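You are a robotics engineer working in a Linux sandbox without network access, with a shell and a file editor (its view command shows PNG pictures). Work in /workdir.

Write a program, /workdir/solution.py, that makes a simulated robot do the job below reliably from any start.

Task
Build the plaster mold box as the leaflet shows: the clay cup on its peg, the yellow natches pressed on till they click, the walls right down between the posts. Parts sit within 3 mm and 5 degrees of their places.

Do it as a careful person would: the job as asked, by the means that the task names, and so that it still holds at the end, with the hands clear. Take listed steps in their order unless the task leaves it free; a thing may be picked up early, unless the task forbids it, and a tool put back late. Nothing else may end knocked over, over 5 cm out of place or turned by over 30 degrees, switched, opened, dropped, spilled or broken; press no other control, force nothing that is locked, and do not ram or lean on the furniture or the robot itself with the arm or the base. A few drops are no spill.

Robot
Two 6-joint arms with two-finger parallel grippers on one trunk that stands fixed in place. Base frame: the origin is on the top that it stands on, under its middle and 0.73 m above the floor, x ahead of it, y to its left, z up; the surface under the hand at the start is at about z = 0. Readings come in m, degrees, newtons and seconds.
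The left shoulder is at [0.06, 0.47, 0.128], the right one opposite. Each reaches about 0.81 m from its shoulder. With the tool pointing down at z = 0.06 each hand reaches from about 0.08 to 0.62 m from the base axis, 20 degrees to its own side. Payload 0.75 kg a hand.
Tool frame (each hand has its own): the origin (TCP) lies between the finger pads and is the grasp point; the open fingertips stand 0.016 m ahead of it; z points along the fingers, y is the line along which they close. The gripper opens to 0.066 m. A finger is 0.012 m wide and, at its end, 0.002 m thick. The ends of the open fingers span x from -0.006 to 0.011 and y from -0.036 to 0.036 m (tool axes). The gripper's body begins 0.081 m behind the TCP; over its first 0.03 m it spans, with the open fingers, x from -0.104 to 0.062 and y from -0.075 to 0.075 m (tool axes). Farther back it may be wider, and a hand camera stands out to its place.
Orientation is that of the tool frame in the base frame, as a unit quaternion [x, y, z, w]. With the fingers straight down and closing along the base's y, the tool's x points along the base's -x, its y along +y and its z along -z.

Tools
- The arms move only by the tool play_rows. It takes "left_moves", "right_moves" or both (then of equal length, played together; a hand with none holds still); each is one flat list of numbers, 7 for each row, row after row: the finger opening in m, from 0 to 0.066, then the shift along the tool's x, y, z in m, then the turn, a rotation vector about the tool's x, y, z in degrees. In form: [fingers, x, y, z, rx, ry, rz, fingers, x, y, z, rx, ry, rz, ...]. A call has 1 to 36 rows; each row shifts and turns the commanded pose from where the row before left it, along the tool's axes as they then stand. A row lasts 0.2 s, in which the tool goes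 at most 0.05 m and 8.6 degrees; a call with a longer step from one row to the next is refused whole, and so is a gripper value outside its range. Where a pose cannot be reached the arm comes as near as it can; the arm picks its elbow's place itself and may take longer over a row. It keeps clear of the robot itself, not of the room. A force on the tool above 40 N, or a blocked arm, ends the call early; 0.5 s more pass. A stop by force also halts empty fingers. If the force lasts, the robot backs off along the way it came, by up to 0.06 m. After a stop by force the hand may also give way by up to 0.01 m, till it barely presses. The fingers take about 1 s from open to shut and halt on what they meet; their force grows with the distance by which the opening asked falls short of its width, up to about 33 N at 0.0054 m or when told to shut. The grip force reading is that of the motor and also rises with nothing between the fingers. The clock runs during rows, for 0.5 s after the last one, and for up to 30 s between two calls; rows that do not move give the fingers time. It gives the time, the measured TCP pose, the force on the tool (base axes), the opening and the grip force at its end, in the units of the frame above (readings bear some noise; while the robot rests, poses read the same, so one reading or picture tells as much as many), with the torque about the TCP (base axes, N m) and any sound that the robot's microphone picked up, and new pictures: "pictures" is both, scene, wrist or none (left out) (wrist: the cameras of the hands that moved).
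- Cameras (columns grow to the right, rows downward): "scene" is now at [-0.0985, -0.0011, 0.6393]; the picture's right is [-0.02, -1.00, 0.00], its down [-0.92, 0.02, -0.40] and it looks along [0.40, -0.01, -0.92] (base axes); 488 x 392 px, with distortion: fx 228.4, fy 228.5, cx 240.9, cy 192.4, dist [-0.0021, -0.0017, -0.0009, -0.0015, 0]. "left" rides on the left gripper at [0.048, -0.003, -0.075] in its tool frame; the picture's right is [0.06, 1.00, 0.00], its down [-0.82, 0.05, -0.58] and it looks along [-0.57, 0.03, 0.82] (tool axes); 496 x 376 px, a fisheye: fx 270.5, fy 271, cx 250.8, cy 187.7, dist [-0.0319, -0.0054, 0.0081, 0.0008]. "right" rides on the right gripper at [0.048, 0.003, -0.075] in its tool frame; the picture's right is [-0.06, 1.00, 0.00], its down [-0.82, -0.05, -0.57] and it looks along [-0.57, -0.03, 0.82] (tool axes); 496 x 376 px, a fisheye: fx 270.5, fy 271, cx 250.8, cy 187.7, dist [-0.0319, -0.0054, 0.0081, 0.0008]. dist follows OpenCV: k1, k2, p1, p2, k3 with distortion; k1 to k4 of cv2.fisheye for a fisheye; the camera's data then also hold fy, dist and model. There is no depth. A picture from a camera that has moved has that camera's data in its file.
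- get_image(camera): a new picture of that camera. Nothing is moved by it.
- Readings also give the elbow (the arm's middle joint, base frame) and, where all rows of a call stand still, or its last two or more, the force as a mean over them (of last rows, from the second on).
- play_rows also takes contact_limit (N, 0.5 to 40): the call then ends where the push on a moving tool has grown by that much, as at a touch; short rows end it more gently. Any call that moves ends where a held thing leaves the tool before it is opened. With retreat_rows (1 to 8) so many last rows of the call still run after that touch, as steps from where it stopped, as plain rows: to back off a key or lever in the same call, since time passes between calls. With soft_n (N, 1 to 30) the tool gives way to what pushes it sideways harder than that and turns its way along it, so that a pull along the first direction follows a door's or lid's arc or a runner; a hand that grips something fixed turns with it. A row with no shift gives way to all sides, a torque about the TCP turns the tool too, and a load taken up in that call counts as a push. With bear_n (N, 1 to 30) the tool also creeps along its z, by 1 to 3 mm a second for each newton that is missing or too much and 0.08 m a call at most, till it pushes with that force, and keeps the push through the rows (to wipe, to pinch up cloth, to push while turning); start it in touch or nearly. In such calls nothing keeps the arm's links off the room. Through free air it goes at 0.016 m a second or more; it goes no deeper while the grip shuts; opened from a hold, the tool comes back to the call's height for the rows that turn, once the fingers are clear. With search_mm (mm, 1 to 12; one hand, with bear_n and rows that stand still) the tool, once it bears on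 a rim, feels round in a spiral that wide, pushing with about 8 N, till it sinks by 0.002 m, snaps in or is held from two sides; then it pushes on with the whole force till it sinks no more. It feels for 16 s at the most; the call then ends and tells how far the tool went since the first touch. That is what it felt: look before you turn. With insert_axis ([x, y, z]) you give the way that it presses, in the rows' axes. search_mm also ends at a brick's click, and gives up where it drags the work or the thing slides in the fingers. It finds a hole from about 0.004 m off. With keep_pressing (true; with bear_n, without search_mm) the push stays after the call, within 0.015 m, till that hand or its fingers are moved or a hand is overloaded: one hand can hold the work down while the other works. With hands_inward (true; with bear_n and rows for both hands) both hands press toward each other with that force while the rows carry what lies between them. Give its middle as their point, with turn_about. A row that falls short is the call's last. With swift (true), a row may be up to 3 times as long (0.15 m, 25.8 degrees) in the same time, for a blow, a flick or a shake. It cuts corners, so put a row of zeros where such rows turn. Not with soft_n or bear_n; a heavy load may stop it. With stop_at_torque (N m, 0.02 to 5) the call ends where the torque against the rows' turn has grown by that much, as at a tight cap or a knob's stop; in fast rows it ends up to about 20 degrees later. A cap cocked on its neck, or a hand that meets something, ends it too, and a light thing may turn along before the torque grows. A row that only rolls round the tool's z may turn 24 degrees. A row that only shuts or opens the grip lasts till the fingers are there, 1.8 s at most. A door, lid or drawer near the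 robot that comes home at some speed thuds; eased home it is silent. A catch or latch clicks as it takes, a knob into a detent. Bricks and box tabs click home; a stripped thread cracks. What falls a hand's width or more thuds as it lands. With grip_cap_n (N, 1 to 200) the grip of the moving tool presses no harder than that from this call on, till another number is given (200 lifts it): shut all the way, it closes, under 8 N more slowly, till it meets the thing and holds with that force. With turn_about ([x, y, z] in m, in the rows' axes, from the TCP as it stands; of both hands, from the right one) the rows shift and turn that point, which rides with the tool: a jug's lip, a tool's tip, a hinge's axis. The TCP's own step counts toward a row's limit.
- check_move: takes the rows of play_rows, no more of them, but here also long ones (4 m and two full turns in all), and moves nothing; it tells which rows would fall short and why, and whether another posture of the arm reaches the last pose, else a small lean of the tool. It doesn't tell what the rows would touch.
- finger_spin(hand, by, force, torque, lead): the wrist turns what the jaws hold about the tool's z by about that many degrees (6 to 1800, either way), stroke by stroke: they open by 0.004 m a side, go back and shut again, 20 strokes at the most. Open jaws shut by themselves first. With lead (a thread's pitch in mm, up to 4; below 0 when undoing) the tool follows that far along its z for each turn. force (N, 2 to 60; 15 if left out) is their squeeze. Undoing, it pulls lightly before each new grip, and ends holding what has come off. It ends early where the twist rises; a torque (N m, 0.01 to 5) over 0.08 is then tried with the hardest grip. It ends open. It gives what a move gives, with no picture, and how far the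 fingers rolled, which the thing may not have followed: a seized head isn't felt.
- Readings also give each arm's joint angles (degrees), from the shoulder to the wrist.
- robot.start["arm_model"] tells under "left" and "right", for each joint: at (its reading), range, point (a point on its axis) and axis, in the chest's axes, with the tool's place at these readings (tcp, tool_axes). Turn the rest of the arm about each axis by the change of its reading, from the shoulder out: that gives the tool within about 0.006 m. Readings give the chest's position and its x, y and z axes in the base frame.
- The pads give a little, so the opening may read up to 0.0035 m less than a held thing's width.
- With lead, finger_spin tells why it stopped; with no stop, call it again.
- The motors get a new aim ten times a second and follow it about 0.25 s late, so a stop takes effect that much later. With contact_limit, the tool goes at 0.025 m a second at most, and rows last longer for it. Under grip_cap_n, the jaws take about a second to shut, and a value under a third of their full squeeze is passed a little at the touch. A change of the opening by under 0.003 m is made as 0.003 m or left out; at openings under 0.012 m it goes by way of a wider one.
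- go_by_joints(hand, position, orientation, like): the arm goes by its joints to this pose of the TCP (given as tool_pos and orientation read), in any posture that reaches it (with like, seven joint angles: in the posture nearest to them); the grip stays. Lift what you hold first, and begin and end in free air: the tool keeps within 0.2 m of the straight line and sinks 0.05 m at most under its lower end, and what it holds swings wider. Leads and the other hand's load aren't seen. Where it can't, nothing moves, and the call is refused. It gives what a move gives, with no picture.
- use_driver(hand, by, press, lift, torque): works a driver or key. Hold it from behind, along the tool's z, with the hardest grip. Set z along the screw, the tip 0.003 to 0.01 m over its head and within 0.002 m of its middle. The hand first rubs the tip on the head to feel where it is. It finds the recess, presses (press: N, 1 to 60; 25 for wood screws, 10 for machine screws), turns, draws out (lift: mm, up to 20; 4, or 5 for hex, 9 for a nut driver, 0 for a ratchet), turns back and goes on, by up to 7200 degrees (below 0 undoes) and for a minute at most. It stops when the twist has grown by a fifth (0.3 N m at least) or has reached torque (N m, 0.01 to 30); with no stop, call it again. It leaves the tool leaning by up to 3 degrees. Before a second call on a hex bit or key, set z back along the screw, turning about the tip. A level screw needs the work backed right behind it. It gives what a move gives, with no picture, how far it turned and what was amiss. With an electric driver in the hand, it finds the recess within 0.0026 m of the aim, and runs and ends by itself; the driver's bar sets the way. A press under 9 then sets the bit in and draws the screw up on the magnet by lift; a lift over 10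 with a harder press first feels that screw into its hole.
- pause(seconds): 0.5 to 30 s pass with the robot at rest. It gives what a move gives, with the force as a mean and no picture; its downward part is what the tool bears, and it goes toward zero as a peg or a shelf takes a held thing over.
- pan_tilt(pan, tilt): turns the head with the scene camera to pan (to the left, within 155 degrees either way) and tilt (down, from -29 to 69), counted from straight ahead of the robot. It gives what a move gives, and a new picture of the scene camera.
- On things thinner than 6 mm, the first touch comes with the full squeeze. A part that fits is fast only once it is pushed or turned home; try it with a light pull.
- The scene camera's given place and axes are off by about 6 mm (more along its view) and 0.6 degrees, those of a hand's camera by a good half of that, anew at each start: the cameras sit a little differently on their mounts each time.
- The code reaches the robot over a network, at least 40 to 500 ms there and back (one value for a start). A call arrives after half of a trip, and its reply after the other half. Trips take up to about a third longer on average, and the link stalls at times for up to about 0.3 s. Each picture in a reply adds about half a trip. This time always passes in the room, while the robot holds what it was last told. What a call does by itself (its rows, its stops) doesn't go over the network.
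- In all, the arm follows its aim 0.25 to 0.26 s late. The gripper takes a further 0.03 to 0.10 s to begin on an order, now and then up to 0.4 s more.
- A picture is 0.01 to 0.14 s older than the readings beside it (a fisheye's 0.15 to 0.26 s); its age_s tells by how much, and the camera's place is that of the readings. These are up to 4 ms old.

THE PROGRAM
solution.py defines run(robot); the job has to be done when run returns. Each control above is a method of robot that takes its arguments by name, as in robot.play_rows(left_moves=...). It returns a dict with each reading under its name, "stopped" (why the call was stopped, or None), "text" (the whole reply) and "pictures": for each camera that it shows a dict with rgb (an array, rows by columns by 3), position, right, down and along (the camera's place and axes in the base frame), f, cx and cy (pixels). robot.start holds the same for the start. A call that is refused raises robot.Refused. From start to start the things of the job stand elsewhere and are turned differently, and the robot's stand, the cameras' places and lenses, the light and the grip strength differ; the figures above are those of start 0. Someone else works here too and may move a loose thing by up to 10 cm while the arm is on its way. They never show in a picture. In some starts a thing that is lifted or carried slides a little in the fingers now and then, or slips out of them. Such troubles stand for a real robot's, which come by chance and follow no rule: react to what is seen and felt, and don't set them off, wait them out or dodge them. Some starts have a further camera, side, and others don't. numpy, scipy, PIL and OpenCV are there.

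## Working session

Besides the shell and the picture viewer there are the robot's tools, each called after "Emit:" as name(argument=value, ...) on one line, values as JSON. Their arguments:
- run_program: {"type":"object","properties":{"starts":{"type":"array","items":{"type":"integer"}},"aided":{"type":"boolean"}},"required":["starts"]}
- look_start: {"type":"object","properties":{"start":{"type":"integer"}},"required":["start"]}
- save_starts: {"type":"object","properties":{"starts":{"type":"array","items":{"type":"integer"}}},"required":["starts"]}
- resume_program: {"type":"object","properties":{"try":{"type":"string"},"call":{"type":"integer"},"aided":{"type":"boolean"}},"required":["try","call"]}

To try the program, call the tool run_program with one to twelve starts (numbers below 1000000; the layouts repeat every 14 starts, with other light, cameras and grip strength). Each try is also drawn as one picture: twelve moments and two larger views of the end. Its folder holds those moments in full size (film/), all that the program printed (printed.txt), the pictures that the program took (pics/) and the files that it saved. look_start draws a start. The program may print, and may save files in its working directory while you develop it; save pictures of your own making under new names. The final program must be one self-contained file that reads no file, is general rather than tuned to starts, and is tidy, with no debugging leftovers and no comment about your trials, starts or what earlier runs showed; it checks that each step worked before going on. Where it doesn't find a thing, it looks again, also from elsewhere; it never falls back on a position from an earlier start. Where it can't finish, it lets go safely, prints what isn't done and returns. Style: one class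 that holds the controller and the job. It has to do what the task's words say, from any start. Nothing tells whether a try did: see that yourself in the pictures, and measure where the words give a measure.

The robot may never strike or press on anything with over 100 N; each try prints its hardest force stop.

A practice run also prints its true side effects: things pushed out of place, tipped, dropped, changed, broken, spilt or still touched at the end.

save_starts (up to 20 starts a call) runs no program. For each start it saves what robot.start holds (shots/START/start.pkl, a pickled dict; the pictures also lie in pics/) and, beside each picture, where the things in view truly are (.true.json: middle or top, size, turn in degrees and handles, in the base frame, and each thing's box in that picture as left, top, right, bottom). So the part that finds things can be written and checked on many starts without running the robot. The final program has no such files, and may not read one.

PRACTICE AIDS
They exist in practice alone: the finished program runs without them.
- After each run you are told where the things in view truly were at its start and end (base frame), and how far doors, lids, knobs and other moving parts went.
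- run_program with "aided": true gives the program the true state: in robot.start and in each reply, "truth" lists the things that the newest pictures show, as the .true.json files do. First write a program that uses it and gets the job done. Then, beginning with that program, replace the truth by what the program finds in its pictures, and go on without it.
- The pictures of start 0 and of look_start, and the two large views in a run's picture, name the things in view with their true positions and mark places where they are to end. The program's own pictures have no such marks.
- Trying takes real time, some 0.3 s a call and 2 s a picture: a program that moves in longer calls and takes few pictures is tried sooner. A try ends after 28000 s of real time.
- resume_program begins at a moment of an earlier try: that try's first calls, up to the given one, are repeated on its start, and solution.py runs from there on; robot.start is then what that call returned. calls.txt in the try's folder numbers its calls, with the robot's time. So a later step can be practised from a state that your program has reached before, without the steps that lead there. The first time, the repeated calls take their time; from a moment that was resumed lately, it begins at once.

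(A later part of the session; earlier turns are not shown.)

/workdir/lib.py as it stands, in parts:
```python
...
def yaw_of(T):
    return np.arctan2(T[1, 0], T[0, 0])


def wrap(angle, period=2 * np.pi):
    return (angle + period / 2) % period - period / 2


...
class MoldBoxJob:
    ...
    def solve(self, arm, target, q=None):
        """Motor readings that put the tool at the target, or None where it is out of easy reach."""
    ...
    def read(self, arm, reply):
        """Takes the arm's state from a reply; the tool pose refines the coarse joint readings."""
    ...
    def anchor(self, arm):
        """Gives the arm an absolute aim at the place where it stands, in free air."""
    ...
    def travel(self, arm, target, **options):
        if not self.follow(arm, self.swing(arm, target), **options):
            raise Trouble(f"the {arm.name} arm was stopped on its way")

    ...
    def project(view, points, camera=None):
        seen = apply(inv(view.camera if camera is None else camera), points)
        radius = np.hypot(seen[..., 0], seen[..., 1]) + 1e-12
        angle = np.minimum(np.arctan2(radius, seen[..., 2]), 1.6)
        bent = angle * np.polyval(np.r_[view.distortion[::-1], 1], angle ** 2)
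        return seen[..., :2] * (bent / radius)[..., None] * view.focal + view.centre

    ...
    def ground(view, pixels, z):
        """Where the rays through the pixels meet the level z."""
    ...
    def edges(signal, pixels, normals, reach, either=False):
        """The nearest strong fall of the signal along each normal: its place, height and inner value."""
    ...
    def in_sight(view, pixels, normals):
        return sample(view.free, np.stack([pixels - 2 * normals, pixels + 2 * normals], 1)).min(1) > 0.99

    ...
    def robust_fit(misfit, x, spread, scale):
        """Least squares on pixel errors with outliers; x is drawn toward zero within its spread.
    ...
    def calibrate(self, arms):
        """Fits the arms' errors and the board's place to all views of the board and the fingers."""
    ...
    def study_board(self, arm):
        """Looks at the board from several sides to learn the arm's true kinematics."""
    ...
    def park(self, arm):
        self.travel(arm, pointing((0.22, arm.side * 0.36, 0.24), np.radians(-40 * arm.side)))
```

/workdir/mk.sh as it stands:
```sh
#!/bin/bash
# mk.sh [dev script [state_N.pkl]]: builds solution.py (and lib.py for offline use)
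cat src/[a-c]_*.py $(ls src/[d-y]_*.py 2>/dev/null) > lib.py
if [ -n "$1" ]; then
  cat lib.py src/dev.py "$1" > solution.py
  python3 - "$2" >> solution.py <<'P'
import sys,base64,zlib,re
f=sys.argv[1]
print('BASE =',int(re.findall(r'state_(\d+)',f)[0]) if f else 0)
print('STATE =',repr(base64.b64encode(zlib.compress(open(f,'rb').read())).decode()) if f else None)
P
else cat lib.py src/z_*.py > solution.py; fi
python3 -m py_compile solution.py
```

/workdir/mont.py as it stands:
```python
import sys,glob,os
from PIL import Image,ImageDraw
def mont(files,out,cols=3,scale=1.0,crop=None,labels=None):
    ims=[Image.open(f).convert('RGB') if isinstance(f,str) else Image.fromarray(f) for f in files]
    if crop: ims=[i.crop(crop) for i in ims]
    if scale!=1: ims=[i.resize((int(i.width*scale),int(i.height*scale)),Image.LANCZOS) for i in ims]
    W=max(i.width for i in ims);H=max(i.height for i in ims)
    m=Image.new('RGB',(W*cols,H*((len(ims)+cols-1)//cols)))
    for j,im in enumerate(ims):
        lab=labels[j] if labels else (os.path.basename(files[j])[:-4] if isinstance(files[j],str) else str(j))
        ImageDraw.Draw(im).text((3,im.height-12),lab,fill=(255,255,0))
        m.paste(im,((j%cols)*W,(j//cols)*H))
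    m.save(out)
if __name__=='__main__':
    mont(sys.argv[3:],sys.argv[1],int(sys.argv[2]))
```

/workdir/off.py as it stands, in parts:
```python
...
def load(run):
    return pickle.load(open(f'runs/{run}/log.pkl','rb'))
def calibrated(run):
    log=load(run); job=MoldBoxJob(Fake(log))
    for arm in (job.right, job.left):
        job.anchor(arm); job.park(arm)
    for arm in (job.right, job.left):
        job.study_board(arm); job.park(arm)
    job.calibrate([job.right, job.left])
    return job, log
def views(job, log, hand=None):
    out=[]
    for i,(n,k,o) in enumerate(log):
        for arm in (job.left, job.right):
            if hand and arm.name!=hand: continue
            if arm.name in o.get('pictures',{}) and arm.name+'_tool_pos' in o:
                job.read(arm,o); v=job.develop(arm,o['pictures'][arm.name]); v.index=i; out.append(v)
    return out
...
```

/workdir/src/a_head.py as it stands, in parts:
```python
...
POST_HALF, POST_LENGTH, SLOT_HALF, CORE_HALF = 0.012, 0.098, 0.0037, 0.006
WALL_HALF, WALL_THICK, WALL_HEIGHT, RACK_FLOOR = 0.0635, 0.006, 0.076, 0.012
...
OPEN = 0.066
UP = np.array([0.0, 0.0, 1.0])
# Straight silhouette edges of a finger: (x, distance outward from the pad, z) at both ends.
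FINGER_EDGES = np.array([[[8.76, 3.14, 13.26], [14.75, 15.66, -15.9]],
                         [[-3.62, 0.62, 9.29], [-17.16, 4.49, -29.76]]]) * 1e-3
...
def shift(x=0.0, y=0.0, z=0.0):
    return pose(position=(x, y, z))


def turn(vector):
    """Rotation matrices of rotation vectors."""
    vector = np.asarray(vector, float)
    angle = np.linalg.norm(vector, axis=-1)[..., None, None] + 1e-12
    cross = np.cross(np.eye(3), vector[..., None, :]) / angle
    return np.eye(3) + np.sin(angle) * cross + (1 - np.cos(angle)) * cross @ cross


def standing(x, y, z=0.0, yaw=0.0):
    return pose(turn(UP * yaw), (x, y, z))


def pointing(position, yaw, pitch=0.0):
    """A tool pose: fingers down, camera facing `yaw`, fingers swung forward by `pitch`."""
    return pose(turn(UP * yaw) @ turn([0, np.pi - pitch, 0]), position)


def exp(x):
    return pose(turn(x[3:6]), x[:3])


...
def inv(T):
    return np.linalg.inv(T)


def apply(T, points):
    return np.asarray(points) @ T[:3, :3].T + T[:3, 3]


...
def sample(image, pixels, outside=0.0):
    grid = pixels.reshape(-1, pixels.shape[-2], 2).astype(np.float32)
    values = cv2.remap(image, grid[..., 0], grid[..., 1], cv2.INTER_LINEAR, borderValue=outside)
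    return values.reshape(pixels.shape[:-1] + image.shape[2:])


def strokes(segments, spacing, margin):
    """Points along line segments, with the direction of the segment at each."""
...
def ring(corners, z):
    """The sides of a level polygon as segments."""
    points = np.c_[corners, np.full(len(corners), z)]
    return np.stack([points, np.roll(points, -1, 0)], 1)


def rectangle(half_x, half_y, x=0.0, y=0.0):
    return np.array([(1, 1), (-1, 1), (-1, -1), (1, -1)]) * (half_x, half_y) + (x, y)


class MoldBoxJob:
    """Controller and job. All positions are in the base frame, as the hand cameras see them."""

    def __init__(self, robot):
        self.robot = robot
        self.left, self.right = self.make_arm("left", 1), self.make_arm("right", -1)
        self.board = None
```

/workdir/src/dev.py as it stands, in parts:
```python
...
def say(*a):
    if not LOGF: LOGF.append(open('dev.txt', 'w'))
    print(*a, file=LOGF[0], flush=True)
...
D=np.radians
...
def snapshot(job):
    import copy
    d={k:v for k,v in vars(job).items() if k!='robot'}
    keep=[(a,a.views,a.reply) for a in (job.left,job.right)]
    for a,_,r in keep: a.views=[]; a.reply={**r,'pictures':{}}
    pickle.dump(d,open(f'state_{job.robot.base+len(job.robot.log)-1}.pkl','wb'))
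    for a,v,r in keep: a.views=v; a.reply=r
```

```bash
cd /workdir && python3 - <<'E'
s=open('src/a_head.py').read()
s=s.replace('''class MoldBoxJob:
''','''def block(place, half, rounding=0.0):
    return SimpleNamespace(place=place, half=np.array(half), rounding=rounding)


def lathed(profile, colour, **more):
    """A round kind of part: its (radius, height) profile in mm and the colour mix that it stands out in."""
    angles = np.linspace(0, 2 * np.pi, 48, endpoint=False)
    points = np.vstack([np.c_[r * np.cos(angles), r * np.sin(angles), 0 * angles + z] for r, z in profile]) * 1e-3
    radius, height = points[:, 0].max(), points[:, 2].max()
    return SimpleNamespace(points=points, colour=np.float32(colour), height=height, symmetry=0,
                           hull=block(shift(z=height / 2), (radius, radius, height / 2), radius), **more)


def extruded(outline, height, solids, spacing, **more):
    """A kind of part with straight edges; `solids` are the (half x, half y, x, y) of the bars that make it."""
    low, high = ring(outline, 0), ring(outline, height)
    points, tangents = map(np.vstack, zip(strokes(np.r_[low, high], spacing, 0.0015),
                                          strokes(np.stack([low[:, 0], high[:, 0]], 1), 0.008, 0.004)))
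    return SimpleNamespace(points=points, tangents=tangents, colour=None, height=height, outline=outline,
                           solids=[block(shift(x, y, height / 2), (a, b, height / 2)) for a, b, x, y in solids],
                           hull=block(shift(z=height / 2), (*outline.max(0), height / 2)), **more)


SLOTTED_SIDE = np.array([(POST_HALF, -SLOT_HALF), (CORE_HALF, -SLOT_HALF), (CORE_HALF, SLOT_HALF),
                         (POST_HALF, SLOT_HALF), (POST_HALF, POST_HALF)])
BAR_HALF, BAR_AT = (POST_HALF - SLOT_HALF) / 2, (POST_HALF + SLOT_HALF) / 2
CUP = lathed([(27, 0), (26.8, 10), (26, 20), (25.3, 28), (24, 35), (22.4, 40), (19.3, 46), (16, 53)], (1, -1, 0),
             name="cup", floor=0.0)
NATCH = lathed([(11, 0)] + [(11 * np.cos(a), 9 + 11 * np.sin(a)) for a in np.linspace(0, np.pi / 2, 8)], (0.5, 0.5, -1),
               name="natch", floor=0.0)
POST = extruded(np.vstack([SLOTTED_SIDE @ turn(UP * k * np.pi / 2)[:2, :2].T for k in range(4)]), POST_LENGTH,
                [(CORE_HALF, CORE_HALF, 0, 0)] + [(BAR_HALF, BAR_HALF, x, y) for x, y in rectangle(BAR_AT, BAR_AT)],
                0.003, name="post", symmetry=4, floor=0.0)
WALL = extruded(rectangle(WALL_HALF, WALL_THICK / 2), WALL_HEIGHT, [(WALL_HALF, WALL_THICK / 2, 0, 0)],
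                0.005, name="wall", symmetry=2, floor=RACK_FLOOR)


class MoldBoxJob:
''')
open('src/a_head.py','w').write(s)
E
cat > src/d_parts.py <<'E'

    # ---------------------------------------------------------------- parts in pictures

    @staticmethod
    def hidden(points, eye, blocks):
        """Which points lie behind one of the blocks as seen from the eye."""
        behind = np.zeros(len(points), bool)
        for solid in blocks:
            start, end, half = apply(inv(solid.place), points), apply(inv(solid.place), eye), solid.half - 2e-4
            times = (np.array([-half, half])[:, None] - start) / (end - start + 1e-12)
            behind |= np.maximum(times.min(0).max(1), 0) < np.minimum(times.max(0).min(1), 1)
        return behind

    def contour(self, view, kind, place, screens=()):
        """The points of a part whose edges should show in the view, with their pixels and normals."""
        if kind.colour is not None:
            pixels = self.project(view, apply(place, kind.points))
            outermost = (pixels @ AROUND.T).argmax(0)
            points, pixels, normals = kind.points[outermost], pixels[outermost], AROUND
        else:
            shown = ~self.hidden(kind.points, apply(inv(place), view.camera[:3, 3]), kind.solids)
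            points = kind.points[shown]
            pixels, normals = self.normals(view, points, kind.tangents[shown], inv(place) @ view.camera)
        shown = self.in_sight(view, pixels, normals) & ~self.hidden(apply(place, points), view.camera[:3, 3], screens)
        return points[shown], pixels[shown], normals[shown]

    def fit_part(self, views, kind, guess, spread, reaches=(6, 4, 2.5, 2), pivot=None, screens=()):
        """Fits a part's edges in the views, moving it within the spread about the pivot frame.

        Returns its pose, the share of its edges that fit and how many edge points were in sight."""
        pivot = guess if pivot is None else pivot
        x, rest = np.zeros(6), inv(pivot) @ guess
        for reach in reaches:
            marks, expected = [], 0
            for view in views:
                points, pixels, normals = self.contour(view, kind, pivot @ exp(x) @ rest, screens)
                if len(points) > 5:
                    signal = view.image if kind.colour is None else view.image @ kind.colour
                    found, height, _ = self.edges(signal, pixels, normals, reach)
                    good = height > 12
                    marks.append((view, points[good], found[good], normals[good]))
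                    expected += len(points)
            if not marks:
                return guess, 0.0, 0

            def misfit(x):
                return np.concatenate([((self.project(view, apply(pivot @ exp(x) @ rest, points)) - found) * normals).sum(1)
                                       for view, points, found, normals in marks])
            x, _, share = self.robust_fit(misfit, x, np.asarray(spread), max(reach / 4, 0.5))
        return pivot @ exp(x) @ rest, share * sum(len(mark[1]) for mark in marks) / expected, expected

    @staticmethod
    def grain(image, blur):
        """The direction of the edges in an image, as the cosine and sine of the doubled angle."""
        down, right = (cv2.Sobel(image, cv2.CV_32F, *order, scale=1 / 8) for order in ((0, 1), (1, 0)))
        parts = [(right ** 2 - down ** 2).sum(2), 2 * (right * down).sum(2), (right ** 2 + down ** 2).sum(2)]
        parts = [cv2.GaussianBlur(part, (0, 0), 0.7) for part in parts]
        return cv2.GaussianBlur(np.dstack(parts[:2]) / (parts[2][..., None] + 30), (0, 0), blur)

    def spot_outline(self, view, frame, extent, outline, angles, cell=0.001):
        """Poses in the frame's plane, best first, at which a flat outline lies along edges of the picture."""
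        x, y = np.meshgrid(*[np.arange(-half, half, cell) for half in extent])
        pixels = self.project(view, apply(frame, np.stack([x, y, 0 * x], -1)))
        grain = self.grain(sample(view.image, pixels), 0.7) * sample(view.free, pixels)[..., None]
        points, tangents = strokes(ring(outline, 0), cell, cell)
        size = int(np.linalg.norm(outline, axis=1).max() / cell) + 2
        scores = []
        for angle in angles:
            at = np.round(points @ turn(UP * angle).T / cell).astype(int) + size
            doubled = 2 * (np.arctan2(tangents[:, 1], tangents[:, 0]) + angle)
            template = np.zeros((2 * size + 1, 2 * size + 1, 2), np.float32)
            np.add.at(template, (at[:, 1], at[:, 0]), -np.c_[np.cos(doubled), np.sin(doubled)] / len(at))
            scores.append(cv2.matchTemplate(grain, template, cv2.TM_CCORR))
        best, which = np.max(scores, 0), np.argmax(scores, 0)
        rows, columns = np.nonzero((best == cv2.dilate(best, np.ones((9, 9), np.uint8))) & (best > 0.25))
        order = np.argsort(-best[rows, columns])[:14]
        return [frame @ standing(x[r + size, c + size], y[r + size, c + size], 0, angles[which[r, c]])
                for r, c in zip(rows[order], columns[order])]

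    def spot(self, view, kind):
        """Rough poses at which an upright part of that kind may stand on the table."""
        if kind.colour is None:
            middle = self.ground(view, (view.centre[0], 130), kind.floor + kind.height)
            period = 2 * np.pi / kind.symmetry
            angles = np.linspace(0, period, 15 if kind is POST else 72, endpoint=False)
            found = self.spot_outline(view, shift(*middle), (0.22, 0.22), kind.outline, angles,
                                      0.001 if kind is POST else 0.0015)
            return [place @ shift(z=-kind.height) for place in found]
        soft = cv2.GaussianBlur(view.image, (0, 0), 1)
        mask = (soft @ kind.colour > np.maximum(30, (0.3 if kind is CUP else 0.45) * soft[..., 0])).astype(np.uint8)
        _, _, stats, centres = cv2.connectedComponentsWithStats(mask)
        middles = self.ground(view, centres[1:], kind.height / 2)
        sizes = view.focal[0] * kind.hull.half[0] / np.linalg.norm(middles - view.camera[:3, 3], axis=1)
        return [shift(*middle[:2]) for middle, share in zip(middles, stats[1:, 4] / (np.pi * sizes ** 2)) if 0.4 < share < 2]
E
python3 - <<'E'
s=open('/workdir/src/a_head.py').read()
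s=s.replace("UP = np.array([0.0, 0.0, 1.0])\n","UP = np.array([0.0, 0.0, 1.0])\nAROUND = np.array([(np.cos(a), np.sin(a)) for a in np.linspace(0, 2 * np.pi, 60, endpoint=False)])\n")
open('/workdir/src/a_head.py','w').write(s)
E
cat > e6.py <<'E'
class Dev(MoldBoxJob):
    def main(s):
        for arm in (s.right, s.left):
            s.anchor(arm); s.park(arm)
        for arm in (s.right, s.left):
            s.study_board(arm); s.park(arm)
        s.calibrate([s.right, s.left]); snapshot(s)
        for arm,stops in ((s.left,[(0.3,0.33,-90,-15),(0.28,0.2,-90,-15),(0.1,0.2,-90,-15),(0.17,0.27,-90,-15),(0.1,0.31,-90,-20),(0.27,0.38,-90,-30),(0.2,0.3,0,-15)]),
                          (s.right,[(0.18,-0.3,90,-10),(0.18,-0.22,90,-15),(0.17,-0.26,0,-15),(0.2,-0.35,60,0)])):
            for x,y,yaw,p in stops:
                T=pointing((x,y,0.22),D(yaw),D(p))
                if s.solve(arm,T) is None: say('unreach',x,y); continue
                s.travel(arm,T,pictures='wrist')
            s.park(arm)
        # leaflet
        s.travel(s.left,pointing((0.13,0.05,0.22),D(-20),D(15)),pictures='wrist'); s.park(s.left)
E
./mk.sh e6.py
```

```text
(no output)
```

Emit:
run_program(starts=[1,2,3,4,5,6,7,8,9,10,11,12], aided=true)

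```text
start 1: the program ran to its end; ended at 166 s after 41 calls; force stops 0; side effects: none; picture: runs/013_start1/film.png
truly, at the start (base frame, m): clay cup model middle [0.022, 0.157, 0.027], turned -123.0 degrees; corner post middle [0.166, 0.21, 0.049], turned -115.0 degrees; corner post middle [0.246, 0.132, 0.049], turned -102.0 degrees; corner post middle [0.17, 0.257, 0.049], turned -79.0 degrees; corner post middle [0.317, 0.283, 0.049], turned -105.0 degrees; cottle wall middle [0.146, -0.193, 0.05], turned 2.0 degrees; cottle wall middle [0.148, -0.239, 0.05], turned 2.0 degrees; cottle wall middle [0.149, -0.285, 0.05], turned 2.0 degrees; cottle wall middle [0.151, -0.331, 0.05], turned 2.0 degrees; yellow natch middle [0.137, 0.147, 0.01], turned 116.0 degrees; yellow natch middle [0.16, 0.34, 0.01], turned 102.0 degrees; yellow natch middle [-0.003, 0.361, 0.01], turned 96.0 degrees; mold box leaflet middle [0.41, -0.146, 0.133], turned -97.0 degrees; mold board middle [0.174, -0.017, 0.02], turned -90.0 degrees; wall rack middle [0.148, -0.262, 0.012], turned -88.0 degrees; kit box leaflet middle [0.648, 0.033, 0.133], turned 90.0 degrees
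truly, at the end (base frame, m): clay cup model middle [0.022, 0.157, 0.027], turned -123.0 degrees; corner post middle [0.166, 0.21, 0.049], turned -115.0 degrees; corner post middle [0.246, 0.132, 0.049], turned -102.0 degrees; corner post middle [0.17, 0.257, 0.049], turned -79.0 degrees; corner post middle [0.317, 0.283, 0.049], turned -105.0 degrees; cottle wall middle [0.146, -0.193, 0.05], turned 2.0 degrees; cottle wall middle [0.148, -0.239, 0.05], turned 2.0 degrees; cottle wall middle [0.149, -0.285, 0.05], turned 2.0 degrees; cottle wall middle [0.151, -0.331, 0.05], turned 2.0 degrees; yellow natch middle [0.137, 0.147, 0.01], turned 116.0 degrees; yellow natch middle [0.16, 0.34, 0.01], turned 102.0 degrees; yellow natch middle [-0.003, 0.361, 0.01], turned 96.0 degrees; wall rack middle [0.148, -0.262, 0.012], turned -88.0 degrees; mold box leaflet middle [0.41, -0.146, 0.133], turned -97.0 degrees; mold board middle [0.174, -0.017, 0.02], turned -90.0 degrees; totem leaflet middle [0.275, -0.751, 0.133], turned 0.0 degrees

start 2: the program ran to its end; ended at 165 s after 41 calls; force stops 0; side effects: none; picture: runs/013_start2/film.png
truly, at the start (base frame, m): clay cup model middle [0.056, 0.183, 0.027], turned -79.0 degrees; corner post middle [0.219, 0.119, 0.049], turned -69.0 degrees; corner post middle [0.265, 0.149, 0.049], turned -76.0 degrees; corner post middle [0.268, 0.269, 0.049], turned -88.0 degrees; corner post middle [0.21, 0.362, 0.049], turned -97.0 degrees; cottle wall middle [0.194, -0.18, 0.05], turned 1.0 degrees; cottle wall middle [0.195, -0.226, 0.05], turned 1.0 degrees; cottle wall middle [0.195, -0.272, 0.05], turned 1.0 degrees; cottle wall middle [0.196, -0.318, 0.05], turned 1.0 degrees;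 yellow natch middle [0.205, 0.218, 0.01], turned 111.0 degrees; yellow natch middle [0.019, 0.339, 0.01], turned 124.0 degrees; yellow natch middle [0.133, 0.258, 0.01], turned 105.0 degrees; totem leaflet middle [0.275, -0.751, 0.133], turned 0.0 degrees; wall rack middle [0.195, -0.249, 0.012], turned -89.0 degrees; glaze jar middle [0.645, -0.72, 0.053], turned 14.0 degrees; mold box leaflet middle [0.408, -0.083, 0.133], turned -91.0 degrees
truly, at the end (base frame, m): clay cup model middle [0.056, 0.183, 0.027], turned -79.0 degrees; corner post middle [0.219, 0.119, 0.049], turned -69.0 degrees; corner post middle [0.265, 0.149, 0.049], turned -76.0 degrees; corner post middle [0.268, 0.269, 0.049], turned -88.0 degrees; corner post middle [0.21, 0.362, 0.049], turned -97.0 degrees; cottle wall middle [0.194, -0.18, 0.05], turned 1.0 degrees; cottle wall middle [0.195, -0.226, 0.05], turned 1.0 degrees; cottle wall middle [0.195, -0.272, 0.05], turned 1.0 degrees; cottle wall middle [0.196, -0.318, 0.05], turned 1.0 degrees; yellow natch middle [0.205, 0.218, 0.01], turned 111.0 degrees; yellow natch middle [0.019, 0.339, 0.01], turned 124.0 degrees; yellow natch middle [0.133, 0.258, 0.01], turned 105.0 degrees; wall rack middle [0.195, -0.249, 0.012], turned -89.0 degrees; mold box leaflet middle [0.408, -0.083, 0.133], turned -91.0 degrees; mold board middle [0.174, -0.017, 0.02], turned -90.0 degrees; totem leaflet middle [0.275, -0.751, 0.133], turned 0.0 degrees

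start 3: the program ran to its end; ended at 153 s after 41 calls; force stops 0; side effects: none; picture: runs/013_start3/film.png
truly, at the start (base frame, m): clay cup model middle [0.006, 0.148, 0.027], turned -65.0 degrees; corner post middle [0.254, 0.15, 0.049], turned -59.0 degrees; corner post middle [0.201, 0.142, 0.049], turned -55.0 degrees; corner post middle [0.247, 0.33, 0.049], turned -91.0 degrees; corner post middle [0.33, 0.337, 0.049], turned -84.0 degrees; cottle wall middle [0.089, -0.189, 0.05], turned 10.0 degrees; cottle wall middle [0.097, -0.235, 0.05], turned 10.0 degrees; cottle wall middle [0.105, -0.28, 0.05], turned 10.0 degrees; cottle wall middle [0.113, -0.325, 0.05], turned 10.0 degrees; yellow natch middle [0.027, 0.213, 0.01], turned 81.0 degrees; yellow natch middle [0.044, 0.298, 0.01], turned 59.0 degrees; yellow natch middle [0.195, 0.426, 0.01], turned 103.0 degrees; totem leaflet middle [0.275, -0.751, 0.133], turned 0.0 degrees; glaze jar middle [0.645, -0.72, 0.053], turned 14.0 degrees; wall rack middle [0.101, -0.257, 0.012], turned -80.0 degrees
truly, at the end (base frame, m): clay cup model middle [0.006, 0.148, 0.027], turned -65.0 degrees; corner post middle [0.254, 0.15, 0.049], turned -59.0 degrees; corner post middle [0.201, 0.142, 0.049], turned -55.0 degrees; corner post middle [0.247, 0.33, 0.049], turned -91.0 degrees; corner post middle [0.33, 0.337, 0.049], turned -84.0 degrees; cottle wall middle [0.089, -0.189, 0.05], turned 10.0 degrees; cottle wall middle [0.097, -0.235, 0.05], turned 10.0 degrees; cottle wall middle [0.105, -0.28, 0.05], turned 10.0 degrees; cottle wall middle [0.113, -0.325, 0.05], turned 10.0 degrees; yellow natch middle [0.027, 0.213, 0.01], turned 81.0 degrees; yellow natch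 middle [0.044, 0.298, 0.01], turned 59.0 degrees; yellow natch middle [0.195, 0.426, 0.01], turned 103.0 degrees; wall rack middle [0.101, -0.257, 0.012], turned -80.0 degrees; mold board middle [0.174, -0.017, 0.02], turned -90.0 degrees; mold box leaflet middle [0.417, 0.012, 0.133], turned -94.0 degrees; totem leaflet middle [0.275, -0.751, 0.133], turned 0.0 degrees

start 4: the program ran to its end; ended at 151 s after 41 calls; force stops 0; side effects: none; picture: runs/013_start4/film.png
truly, at the start (base frame, m): clay cup model middle [0.055, 0.137, 0.027], turned -109.0 degrees; corner post middle [0.179, 0.212, 0.049], turned -65.0 degrees; corner post middle [0.205, 0.152, 0.049], turned -81.0 degrees; corner post middle [0.116, 0.306, 0.049], turned -104.0 degrees; corner post middle [0.246, 0.282, 0.049], turned -65.0 degrees; cottle wall middle [0.187, -0.224, 0.05], turned 31.0 degrees; cottle wall middle [0.211, -0.263, 0.05], turned 31.0 degrees; cottle wall middle [0.234, -0.303, 0.05], turned 31.0 degrees; cottle wall middle [0.258, -0.342, 0.05], turned 31.0 degrees; yellow natch middle [0.031, 0.297, 0.01], turned 59.0 degrees; yellow natch middle [0.024, 0.218, 0.01], turned 62.0 degrees; yellow natch middle [-0.022, 0.32, 0.01], turned 73.0 degrees; wall rack middle [0.222, -0.283, 0.012], turned -59.0 degrees; totem leaflet middle [0.275, -0.751, 0.133], turned 0.0 degrees; glaze jar middle [0.645, -0.72, 0.053], turned 14.0 degrees; mold box leaflet middle [0.441, -0.067, 0.133], turned -90.0 degrees
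truly, at the end (base frame, m): clay cup model middle [0.055, 0.137, 0.027], turned -109.0 degrees; corner post middle [0.179, 0.212, 0.049], turned -65.0 degrees; corner post middle [0.205, 0.152, 0.049], turned -81.0 degrees; corner post middle [0.116, 0.306, 0.049], turned -104.0 degrees; corner post middle [0.246, 0.282, 0.049], turned -65.0 degrees; cottle wall middle [0.187, -0.224, 0.05], turned 31.0 degrees; cottle wall middle [0.211, -0.263, 0.05], turned 31.0 degrees; cottle wall middle [0.234, -0.303, 0.05], turned 31.0 degrees; cottle wall middle [0.258, -0.342, 0.05], turned 31.0 degrees; yellow natch middle [0.031, 0.297, 0.01], turned 59.0 degrees; yellow natch middle [0.024, 0.218, 0.01], turned 62.0 degrees; yellow natch middle [-0.022, 0.32, 0.01], turned 73.0 degrees; wall rack middle [0.222, -0.283, 0.012], turned -59.0 degrees; mold box leaflet middle [0.441, -0.067, 0.133], turned -90.0 degrees; mold board middle [0.174, -0.017, 0.02], turned -90.0 degrees; totem leaflet middle [0.275, -0.751, 0.133], turned 0.0 degrees

start 5: the program ran to its end; ended at 158 s after 41 calls; force stops 0; side effects: none; picture: runs/013_start5/film.png
truly, at the start (base frame, m): clay cup model middle [0.042, 0.198, 0.027], turned -104.0 degrees; corner post middle [0.133, 0.134, 0.049], turned -120.0 degrees; corner post middle [0.184, 0.188, 0.049], turned -102.0 degrees; corner post middle [0.292, 0.205, 0.049], turned -52.0 degrees; corner post middle [0.35, 0.37, 0.049], turned -70.0 degrees; cottle wall middle [0.083, -0.185, 0.05], turned -15.0 degrees; cottle wall middle [0.071, -0.23, 0.05], turned -15.0 degrees; cottle wall middle [0.059, -0.274, 0.05], turned -15.0 degrees; cottle wall middle [0.047, -0.319, 0.05], turned -15.0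 degrees; yellow natch middle [0.202, 0.367, 0.01], turned 62.0 degrees; totem leaflet middle [0.275, -0.751, 0.133], turned 0.0 degrees; glaze jar middle [0.645, -0.72, 0.053], turned 14.0 degrees; mold box leaflet middle [0.397, -0.05, 0.133], turned -91.0 degrees; wall rack middle [0.065, -0.252, 0.012], turned -105.0 degrees
truly, at the end (base frame, m): clay cup model middle [0.042, 0.198, 0.027], turned -104.0 degrees; corner post middle [0.133, 0.134, 0.049], turned -120.0 degrees; corner post middle [0.184, 0.188, 0.049], turned -102.0 degrees; corner post middle [0.292, 0.205, 0.049], turned -52.0 degrees; corner post middle [0.35, 0.37, 0.049], turned -70.0 degrees; cottle wall middle [0.083, -0.185, 0.05], turned -15.0 degrees; cottle wall middle [0.071, -0.23, 0.05], turned -15.0 degrees; cottle wall middle [0.059, -0.274, 0.05], turned -15.0 degrees; cottle wall middle [0.047, -0.319, 0.05], turned -15.0 degrees; yellow natch middle [0.202, 0.367, 0.01], turned 62.0 degrees; wall rack middle [0.065, -0.252, 0.012], turned -105.0 degrees; mold box leaflet middle [0.397, -0.05, 0.133], turned -91.0 degrees; mold board middle [0.174, -0.017, 0.02], turned -90.0 degrees; totem leaflet middle [0.275, -0.751, 0.133], turned 0.0 degrees

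start 6: the program ran to its end; ended at 152 s after 41 calls; force stops 0; side effects: none; picture: runs/013_start6/film.png
truly, at the start (base frame, m): clay cup model middle [0.07, 0.225, 0.027], turned -112.0 degrees; corner post middle [0.154, 0.172, 0.049], turned -122.0 degrees; corner post middle [0.229, 0.257, 0.049], turned -124.0 degrees; corner post middle [0.209, 0.393, 0.049], turned -107.0 degrees; corner post middle [0.36, 0.312, 0.049], turned -85.0 degrees; cottle wall middle [0.155, -0.22, 0.05], turned 17.0 degrees; cottle wall middle [0.168, -0.264, 0.05], turned 17.0 degrees; cottle wall middle [0.181, -0.309, 0.05], turned 17.0 degrees; cottle wall middle [0.194, -0.353, 0.05], turned 17.0 degrees; yellow natch middle [-0.004, 0.32, 0.01], turned 91.0 degrees; yellow natch middle [-0.006, 0.362, 0.01], turned 92.0 degrees; yellow natch middle [0.172, 0.342, 0.01], turned 122.0 degrees; mold box leaflet middle [0.439, -0.032, 0.133], turned -90.0 degrees; mold board middle [0.174, 0.033, 0.02], turned -90.0 degrees; wall rack middle [0.175, -0.287, 0.012], turned -73.0 degrees; kit box leaflet middle [0.648, 0.083, 0.133], turned 90.0 degrees
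truly, at the end (base frame, m): clay cup model middle [0.07, 0.225, 0.027], turned -112.0 degrees; corner post middle [0.154, 0.172, 0.049], turned -122.0 degrees; corner post middle [0.229, 0.257, 0.049], turned -124.0 degrees; corner post middle [0.209, 0.393, 0.049], turned -107.0 degrees; corner post middle [0.36, 0.312, 0.049], turned -85.0 degrees; cottle wall middle [0.155, -0.22, 0.05], turned 17.0 degrees; cottle wall middle [0.168, -0.264, 0.05], turned 17.0 degrees; cottle wall middle [0.181, -0.309, 0.05], turned 17.0 degrees; cottle wall middle [0.194, -0.353, 0.05], turned 17.0 degrees; yellow natch middle [-0.004, 0.32, 0.01], turned 91.0 degrees; yellow natch middle [-0.006, 0.362, 0.01], turned 92.0 degrees; yellow natch middle [0.172, 0.342, 0.01], turned 122.0 degrees; wall rack middle [0.175, -0.287, 0.012], turned -73.0 degrees; totem leaflet middle [0.275, -0.701, 0.133], turned 0.0 degrees; mold board middle [0.174, 0.033, 0.02], turned -90.0 degrees; mold box leaflet middle [0.439, -0.032, 0.133], turned -90.0 degrees

start 7: the program ran to its end; ended at 156 s after 41 calls; force stops 0; side effects: none; picture: runs/013_start7/film.png
truly, at the start (base frame, m): clay cup model middle [0.013, 0.114, 0.027], turned -115.0 degrees; corner post middle [0.19, 0.125, 0.049], turned -66.0 degrees; corner post middle [0.278, 0.267, 0.049], turned -124.0 degrees; corner post middle [0.124, 0.307, 0.049], turned -105.0 degrees; corner post middle [0.332, 0.306, 0.049], turned -51.0 degrees; cottle wall middle [0.182, -0.2, 0.05], turned -11.0 degrees; cottle wall middle [0.173, -0.245, 0.05], turned -11.0 degrees; cottle wall middle [0.164, -0.29, 0.05], turned -11.0 degrees; cottle wall middle [0.155, -0.335, 0.05], turned -11.0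 degrees; yellow natch middle [0.126, 0.152, 0.01], turned 99.0 degrees; yellow natch middle [0.076, 0.337, 0.01], turned 123.0 degrees; yellow natch middle [0.029, 0.273, 0.01], turned 126.0 degrees; totem leaflet middle [0.275, -0.751, 0.133], turned 0.0 degrees; wall rack middle [0.168, -0.267, 0.012], turned -101.0 degrees; glaze jar middle [0.645, -0.72, 0.053], turned 14.0 degrees; mold box leaflet middle [0.431, -0.106, 0.133], turned -90.0 degrees
truly, at the end (base frame, m): clay cup model middle [0.013, 0.114, 0.027], turned -115.0 degrees; corner post middle [0.19, 0.125, 0.049], turned -66.0 degrees; corner post middle [0.278, 0.267, 0.049], turned -124.0 degrees; corner post middle [0.124, 0.307, 0.049], turned -105.0 degrees; corner post middle [0.332, 0.306, 0.049], turned -51.0 degrees; cottle wall middle [0.182, -0.2, 0.05], turned -11.0 degrees; cottle wall middle [0.173, -0.245, 0.05], turned -11.0 degrees; cottle wall middle [0.164, -0.29, 0.05], turned -11.0 degrees; cottle wall middle [0.155, -0.335, 0.05], turned -11.0 degrees; yellow natch middle [0.126, 0.152, 0.01], turned 99.0 degrees; yellow natch middle [0.076, 0.337, 0.01], turned 123.0 degrees; wall rack middle [0.168, -0.267, 0.012], turned -101.0 degrees; mold box leaflet middle [0.431, -0.106, 0.133], turned -90.0 degrees; mold board middle [0.174, -0.017, 0.02], turned -90.0 degrees; totem leaflet middle [0.275, -0.751, 0.133], turned 0.0 degrees

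start 8: the program ran to its end; ended at 157 s after 41 calls; force stops 0; side effects: none; picture: runs/013_start8/film.png
truly, at the start (base frame, m): clay cup model middle [0.037, 0.226, 0.027], turned -59.0 degrees; corner post middle [0.169, 0.169, 0.049], turned -99.0 degrees; corner post middle [0.313, 0.29, 0.049], turned -100.0 degrees; corner post middle [0.236, 0.32, 0.049], turned -99.0 degrees; corner post middle [0.284, 0.406, 0.049], turned -52.0 degrees; cottle wall middle [0.206, -0.211, 0.05], turned -20.0 degrees; cottle wall middle [0.191, -0.254, 0.05], turned -20.0 degrees; cottle wall middle [0.175, -0.298, 0.05], turned -20.0 degrees; cottle wall middle [0.159, -0.341, 0.05], turned -20.0 degrees; yellow natch middle [0.169, 0.217, 0.01], turned 76.0 degrees; totem leaflet middle [0.275, -0.701, 0.133], turned 0.0 degrees; wall rack middle [0.183, -0.276, 0.012], turned -110.0 degrees; glaze jar middle [0.645, -0.67, 0.053], turned 14.0 degrees; mold box leaflet middle [0.41, -0.023, 0.133], turned -94.0 degrees; glaze jar middle [0.76, -0.655, 0.053], turned 0.0 degrees; mold board middle [0.174, 0.033, 0.02], turned -90.0 degrees
truly, at the end (base frame, m): clay cup model middle [0.037, 0.226, 0.027], turned -59.0 degrees; corner post middle [0.169, 0.169, 0.049], turned -99.0 degrees; corner post middle [0.313, 0.29, 0.049], turned -100.0 degrees; corner post middle [0.236, 0.32, 0.049], turned -99.0 degrees; corner post middle [0.284, 0.406, 0.049], turned -52.0 degrees; cottle wall middle [0.206, -0.211, 0.05], turned -20.0 degrees; cottle wall middle [0.191, -0.254, 0.05], turned -20.0 degrees; cottle wall middle [0.175, -0.298, 0.05], turned -20.0 degrees; cottle wall middle [0.159, -0.341, 0.05], turned -20.0 degrees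; yellow natch middle [0.169, 0.217, 0.01], turned 76.0 degrees; yellow natch middle [0.06, 0.293, 0.01], turned 93.0 degrees; wall rack middle [0.183, -0.276, 0.012], turned -110.0 degrees; totem leaflet middle [0.275, -0.701, 0.133], turned 0.0 degrees; mold board middle [0.174, 0.033, 0.02], turned -90.0 degrees; mold box leaflet middle [0.41, -0.023, 0.133], turned -94.0 degrees

start 9: the program ran to its end; ended at 152 s after 41 calls; force stops 0; side effects: none; picture: runs/013_start9/film.png
truly, at the start (base frame, m): clay cup model middle [0.142, 0.244, 0.027], turned -82.0 degrees; corner post middle [0.155, 0.125, 0.049], turned -89.0 degrees; corner post middle [0.368, 0.153, 0.049], turned -108.0 degrees; corner post middle [0.244, 0.332, 0.049], turned -89.0 degrees; corner post middle [0.347, 0.253, 0.049], turned -66.0 degrees; cottle wall middle [0.239, -0.221, 0.05], turned -3.0 degrees; cottle wall middle [0.236, -0.267, 0.05], turned -3.0 degrees; cottle wall middle [0.234, -0.313, 0.05], turned -3.0 degrees; cottle wall middle [0.231, -0.359, 0.05], turned -3.0 degrees; yellow natch middle [0.015, 0.292, 0.01], turned 114.0 degrees; yellow natch middle [0.181, 0.362, 0.01], turned 83.0 degrees; yellow natch middle [0.124, 0.35, 0.01], turned 113.0 degrees; wall rack middle [0.235, -0.29, 0.012], turned -93.0 degrees; totem leaflet middle [0.275, -0.751, 0.133], turned 0.0 degrees; mold box leaflet middle [0.432, -0.146, 0.133], turned -89.0 degrees; glaze jar middle [0.645, -0.72, 0.053], turned 14.0 degrees
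truly, at the end (base frame, m): clay cup model middle [0.142, 0.244, 0.027], turned -82.0 degrees; corner post middle [0.155, 0.125, 0.049], turned -89.0 degrees; corner post middle [0.368, 0.153, 0.049], turned -108.0 degrees; corner post middle [0.244, 0.332, 0.049], turned -89.0 degrees; corner post middle [0.347, 0.253, 0.049], turned -66.0 degrees; cottle wall middle [0.239, -0.221, 0.05], turned -3.0 degrees; cottle wall middle [0.236, -0.267, 0.05], turned -3.0 degrees; cottle wall middle [0.234, -0.313, 0.05], turned -3.0 degrees; cottle wall middle [0.231, -0.359, 0.05], turned -3.0 degrees; yellow natch middle [0.181, 0.362, 0.01], turned 83.0 degrees; yellow natch middle [0.124, 0.35, 0.01], turned 113.0 degrees; wall rack middle [0.235, -0.29, 0.012], turned -93.0 degrees; mold box leaflet middle [0.432, -0.146, 0.133], turned -89.0 degrees; mold board middle [0.174, -0.017, 0.02], turned -90.0 degrees; totem leaflet middle [0.275, -0.751, 0.133], turned 0.0 degrees

start 10: the program ran to its end; ended at 143 s after 41 calls; force stops 0; side effects: none; picture: runs/013_start10/film.png
truly, at the start (base frame, m): clay cup model middle [0.04, 0.186, 0.027], turned -59.0 degrees; corner post middle [0.201, 0.159, 0.049], turned -84.0 degrees; corner post middle [0.314, 0.199, 0.049], turned -121.0 degrees; corner post middle [0.258, 0.309, 0.049], turned -53.0 degrees; corner post middle [0.197, 0.35, 0.049], turned -106.0 degrees; cottle wall middle [0.134, -0.216, 0.05], turned 32.0 degrees; cottle wall middle [0.158, -0.255, 0.05], turned 32.0 degrees; cottle wall middle [0.183, -0.294, 0.05], turned 32.0 degrees; cottle wall middle [0.207, -0.333, 0.05], turned 32.0 degrees; yellow natch middle [0.159, 0.209, 0.01], turned 103.0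 degrees; yellow natch middle [0.089, 0.298, 0.01], turned 96.0 degrees; yellow natch middle [0.175, 0.302, 0.01], turned 91.0 degrees; totem leaflet middle [0.275, -0.751, 0.133], turned 0.0 degrees; wall rack middle [0.171, -0.274, 0.012], turned -58.0 degrees; glaze jar middle [0.645, -0.72, 0.053], turned 14.0 degrees; mold box leaflet middle [0.404, -0.1, 0.133], turned -95.0 degrees
truly, at the end (base frame, m): clay cup model middle [0.04, 0.186, 0.027], turned -59.0 degrees; corner post middle [0.201, 0.159, 0.049], turned -84.0 degrees; corner post middle [0.314, 0.199, 0.049], turned -121.0 degrees; corner post middle [0.258, 0.309, 0.049], turned -53.0 degrees; corner post middle [0.197, 0.35, 0.049], turned -106.0 degrees; cottle wall middle [0.134, -0.216, 0.05], turned 32.0 degrees; cottle wall middle [0.158, -0.255, 0.05], turned 32.0 degrees; cottle wall middle [0.183, -0.294, 0.05], turned 32.0 degrees; cottle wall middle [0.207, -0.333, 0.05], turned 32.0 degrees; yellow natch middle [0.159, 0.209, 0.01], turned 103.0 degrees; yellow natch middle [0.089, 0.298, 0.01], turned 96.0 degrees; yellow natch middle [0.175, 0.302, 0.01], turned 91.0 degrees; wall rack middle [0.171, -0.274, 0.012], turned -58.0 degrees; mold box leaflet middle [0.404, -0.1, 0.133], turned -95.0 degrees; mold board middle [0.174, -0.017, 0.02], turned -90.0 degrees; totem leaflet middle [0.275, -0.751, 0.133], turned 0.0 degrees

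start 11: the program ran to its end; ended at 149 s after 41 calls; force stops 0; side effects: none; picture: runs/013_start11/film.png
truly, at the start (base frame, m): clay cup model middle [0.036, 0.144, 0.027], turned -97.0 degrees; corner post middle [0.185, 0.131, 0.049], turned -112.0 degrees; corner post middle [0.364, 0.219, 0.049], turned -112.0 degrees; corner post middle [0.178, 0.347, 0.049], turned -102.0 degrees; corner post middle [0.287, 0.408, 0.049], turned -119.0 degrees; cottle wall middle [0.093, -0.187, 0.05], turned 21.0 degrees; cottle wall middle [0.11, -0.23, 0.05], turned 21.0 degrees; cottle wall middle [0.126, -0.273, 0.05], turned 21.0 degrees; cottle wall middle [0.143, -0.316, 0.05], turned 21.0 degrees; yellow natch middle [0.118, 0.313, 0.01], turned 64.0 degrees; yellow natch middle [0.194, 0.254, 0.01], turned 116.0 degrees; totem leaflet middle [0.275, -0.751, 0.133], turned 0.0 degrees; glaze jar middle [0.645, -0.72, 0.053], turned 14.0 degrees; wall rack middle [0.118, -0.251, 0.012], turned -69.0 degrees; mold box leaflet middle [0.405, -0.069, 0.133], turned -95.0 degrees
truly, at the end (base frame, m): clay cup model middle [0.036, 0.144, 0.027], turned -97.0 degrees; corner post middle [0.185, 0.131, 0.049], turned -112.0 degrees; corner post middle [0.364, 0.219, 0.049], turned -112.0 degrees; corner post middle [0.178, 0.347, 0.049], turned -102.0 degrees; corner post middle [0.287, 0.408, 0.049], turned -119.0 degrees; cottle wall middle [0.093, -0.187, 0.05], turned 21.0 degrees; cottle wall middle [0.11, -0.23, 0.05], turned 21.0 degrees; cottle wall middle [0.126, -0.273, 0.05], turned 21.0 degrees; cottle wall middle [0.143, -0.316, 0.05], turned 21.0 degrees; yellow natch middle [0.118, 0.313, 0.01], turned 64.0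 degrees; yellow natch middle [0.194, 0.254, 0.01], turned 116.0 degrees; wall rack middle [0.118, -0.251, 0.012], turned -69.0 degrees; mold box leaflet middle [0.405, -0.069, 0.133], turned -95.0 degrees; mold board middle [0.174, -0.017, 0.02], turned -90.0 degrees; totem leaflet middle [0.275, -0.751, 0.133], turned 0.0 degrees

start 12: the program ran to its end; ended at 146 s after 41 calls; force stops 0; side effects: none; picture: runs/013_start12/film.png
truly, at the start (base frame, m): clay cup model middle [0.13, 0.201, 0.027], turned -102.0 degrees; corner post middle [0.25, 0.209, 0.049], turned -114.0 degrees; corner post middle [0.241, 0.26, 0.049], turned -114.0 degrees; corner post middle [0.213, 0.348, 0.049], turned -96.0 degrees; corner post middle [0.32, 0.43, 0.049], turned -68.0 degrees; cottle wall middle [0.192, -0.214, 0.05], turned -37.0 degrees; cottle wall middle [0.165, -0.251, 0.05], turned -37.0 degrees; cottle wall middle [0.137, -0.287, 0.05], turned -37.0 degrees; cottle wall middle [0.109, -0.324, 0.05], turned -37.0 degrees; yellow natch middle [0.021, 0.199, 0.01], turned 93.0 degrees; yellow natch middle [0.154, 0.345, 0.01], turned 102.0 degrees; yellow natch middle [-0.02, 0.334, 0.01], turned 123.0 degrees; totem leaflet middle [0.275, -0.701, 0.133], turned 0.0 degrees; glaze jar middle [0.645, -0.67, 0.053], turned 14.0 degrees; wall rack middle [0.151, -0.269, 0.012], turned -127.0 degrees; glaze jar middle [0.76, -0.655, 0.053], turned 0.0 degrees
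truly, at the end (base frame, m): clay cup model middle [0.13, 0.201, 0.027], turned -102.0 degrees; corner post middle [0.25, 0.209, 0.049], turned -114.0 degrees; corner post middle [0.241, 0.26, 0.049], turned -114.0 degrees; corner post middle [0.213, 0.348, 0.049], turned -96.0 degrees; corner post middle [0.32, 0.43, 0.049], turned -68.0 degrees; cottle wall middle [0.192, -0.214, 0.05], turned -37.0 degrees; cottle wall middle [0.165, -0.251, 0.05], turned -37.0 degrees; cottle wall middle [0.137, -0.287, 0.05], turned -37.0 degrees; cottle wall middle [0.109, -0.324, 0.05], turned -37.0 degrees; yellow natch middle [0.021, 0.199, 0.01], turned 93.0 degrees; yellow natch middle [0.154, 0.345, 0.01], turned 102.0 degrees; wall rack middle [0.151, -0.269, 0.012], turned -127.0 degrees; mold box leaflet middle [0.411, 0.106, 0.133], turned -90.0 degrees; totem leaflet middle [0.275, -0.701, 0.133], turned 0.0 degrees; mold board middle [0.174, 0.033, 0.02], turned -90.0 degrees
```

```bash
cd /workdir; cat runs/013_*/dev.txt | sort | uniq -c
cat > t13.py <<'E'
from off import *
import time,sys,lib
from mont import mont
NAMES={'clay cup model':CUP,'yellow natch':NATCH,'corner post':POST,'cottle wall':WALL}
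def truths(L):
    T={}
    for n,k,o in L:
        for t in o.get('truth',[]):
            if t['name'] in NAMES: T[(t['name'],tuple(t['centre']))]=t
    return list(T.values())
if __name__=='__main__':
  rows=[]
  for st in map(int,sys.argv[1:]):
    job,L=calibrated(f'013_start{st}'); T=truths(L)
    off=job.board[:2,3]-[0.174,0.033 if job.board[1,3]>0.01 else -0.017]
    print(st,'off',off*1e3,[len(a.views) for a in (job.left,job.right)])
    for v in views(job,L):
        if v.index<27 or v.index>39: continue
        for kind in ([CUP,NATCH,POST] if v.arm.name=='left' else [WALL]):
            t0=time.process_time(); G=job.spot(v,kind); t1=time.process_time()
            for g in G:
                P,q,n=job.fit_part([v],kind,g,[.005,.005,1e-5,1e-5,1e-5,.1 if kind.symmetry else 1e-5])
                c=[t for t in T if NAMES[t['name']] is kind]
                d=[(P[:2,3]-off-t['centre'][:2]) for t in c]; i=np.argmin(np.linalg.norm(d,axis=1))
                dy=np.degrees(wrap(yaw_of(P)-np.radians(c[i]['yaw']),2*np.pi/kind.symmetry)) if kind.symmetry else 0
                rows.append((st,v.index,kind.name,q,n,*(d[i]*1e3),dy,P,i,t1-t0))
  pickle.dump(rows,open(f'/tmp/det_{sys.argv[1]}.pkl','wb'))
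E
./mk.sh e6.py; (python3 t13.py 1 2 3 4 5 6 & python3 t13.py 7 8 9 10 11 12; wait); cat > t14.py <<'E'
import pickle,numpy as np
np.set_printoptions(precision=2,suppress=True,linewidth=200)
R=pickle.load(open('/tmp/det_1.pkl','rb'))+pickle.load(open('/tmp/det_7.pkl','rb'))
for k in ('cup','natch','post','wall'):
    r=[x for x in R if x[2]==k]; ok=np.array([np.hypot(x[5],x[6])<4 and abs(x[7])<4 for x in r]); A=np.array([x[3:8] for x in r])
    print(k,len(r),ok.sum(),'time',np.mean([x[-1] for x in r]).round(2),'things seen',len({(x[0],x[9]) for x,o in zip(r,ok) if o and x[3]>0.6}))
    print('  good q pct',np.percentile(A[ok,0],[0,2,5,20,50]),'n',np.percentile(A[ok,1],[0,5,50]),'err mean',A[ok,2:].mean(0),'sd',A[ok,2:].std(0))
    print('  bad top',[(x[0],x[1],round(x[3],2),x[4],round(np.hypot(x[5],x[6]))) for x in sorted([x for x,o in zip(r,ok) if not o],key=lambda x:-x[3])[:10]])
E
python3 t14.py
```

```text
1 off [-6.19 -1.64] [7, 8]
2 off [ 1.08 -0.32] [8, 8]
3 off [0.35 0.56] [7, 8]
4 off [0.05 1.41] [8, 7]
5 off [ 1.39 -0.12] [7, 8]
6 off [-0.68 -0.17] [8, 8]
7 off [-4.16 -4.52] [8, 7]
8 off [-0.83 -2.06] [8, 8]
9 off [4.09 0.48] [8, 8]
10 off [-2.89  1.93] [8, 7]
11 off [-0.32  0.22] [8, 7]
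12 off [-2.49 -0.19] [8, 8]
cup 47 41 time 0.0 things seen 12
  good q pct [0.72 0.72 0.73 0.8  1.  ] n [11. 30. 60.] err mean [-0.68 -0.69  0.  ] sd [1.08 0.67 0.  ]
  bad top [(1, 27, np.float64(0.32), 19, 9), (4, 28, np.float64(0.2), 30, 8), (1, 29, np.float64(0.18), 40, 6), (11, 27, np.float64(0.13), 15, 15), (4, 33, np.float64(0.11), 37, 11), (6, 33, np.float64(0.03), 38, 15)]
natch 182 163 time 0.0 things seen 33
  good q pct [0.53 0.63 0.7  0.92 1.  ] n [12. 34. 60.] err mean [-1.   -0.29  0.  ] sd [1.38 0.88 0.  ]
  bad top [(4, 27, np.float64(1.0), 60, 6), (4, 28, np.float64(1.0), 60, 6), (4, 28, np.float64(1.0), 60, 5), (4, 28, np.float64(1.0), 60, 4), (4, 29, np.float64(1.0), 60, 6), (4, 29, np.float64(1.0), 60, 5), (4, 29, np.float64(1.0), 60, 4), (4, 30, np.float64(1.0), 60, 7), (4, 30, np.float64(1.0), 60, 5), (4, 31, np.float64(1.0), 60, 6)]
post 651 226 time 0.2 things seen 48
  good q pct [0.63 0.7  0.74 0.78 0.84] n [ 88.   123.25 164.  ] err mean [-0.26  0.14  0.09] sd [1.36 0.74 0.69]
  bad top [(4, 29, np.float64(0.92), 111, 4), (4, 30, np.float64(0.86), 154, 4), (10, 33, np.float64(0.8), 119, 18), (6, 30, np.float64(0.78), 140, 8), (11, 27, np.float64(0.77), 168, 8), (3, 33, np.float64(0.75), 164, 8), (10, 29, np.float64(0.73), 164, 8), (2, 30, np.float64(0.71), 164, 8), (3, 30, np.float64(0.71), 142, 8), (5, 33, np.float64(0.71), 142, 10)]
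wall 672 121 time 0.33 things seen 44
  good q pct [0.41 0.45 0.49 0.69 0.8 ] n [64. 68. 99.] err mean [0.19 0.37 0.11] sd [1.75 1.05 0.97]
  bad top [(4, 38, np.float64(0.99), 112, 4), (4, 35, np.float64(0.98), 83, 4), (4, 37, np.float64(0.79), 96, 4), (3, 37, np.float64(0.77), 93, 11), (4, 38, np.float64(0.77), 111, 4), (3, 37, np.float64(0.75), 73, 8), (4, 37, np.float64(0.67), 78, 98), (3, 36, np.float64(0.65), 111, 5), (5, 38, np.float64(0.64), 111, 5), (5, 37, np.float64(0.64), 80, 6)]cat: 'runs/013_*/dev.txt': No such file or directory
```

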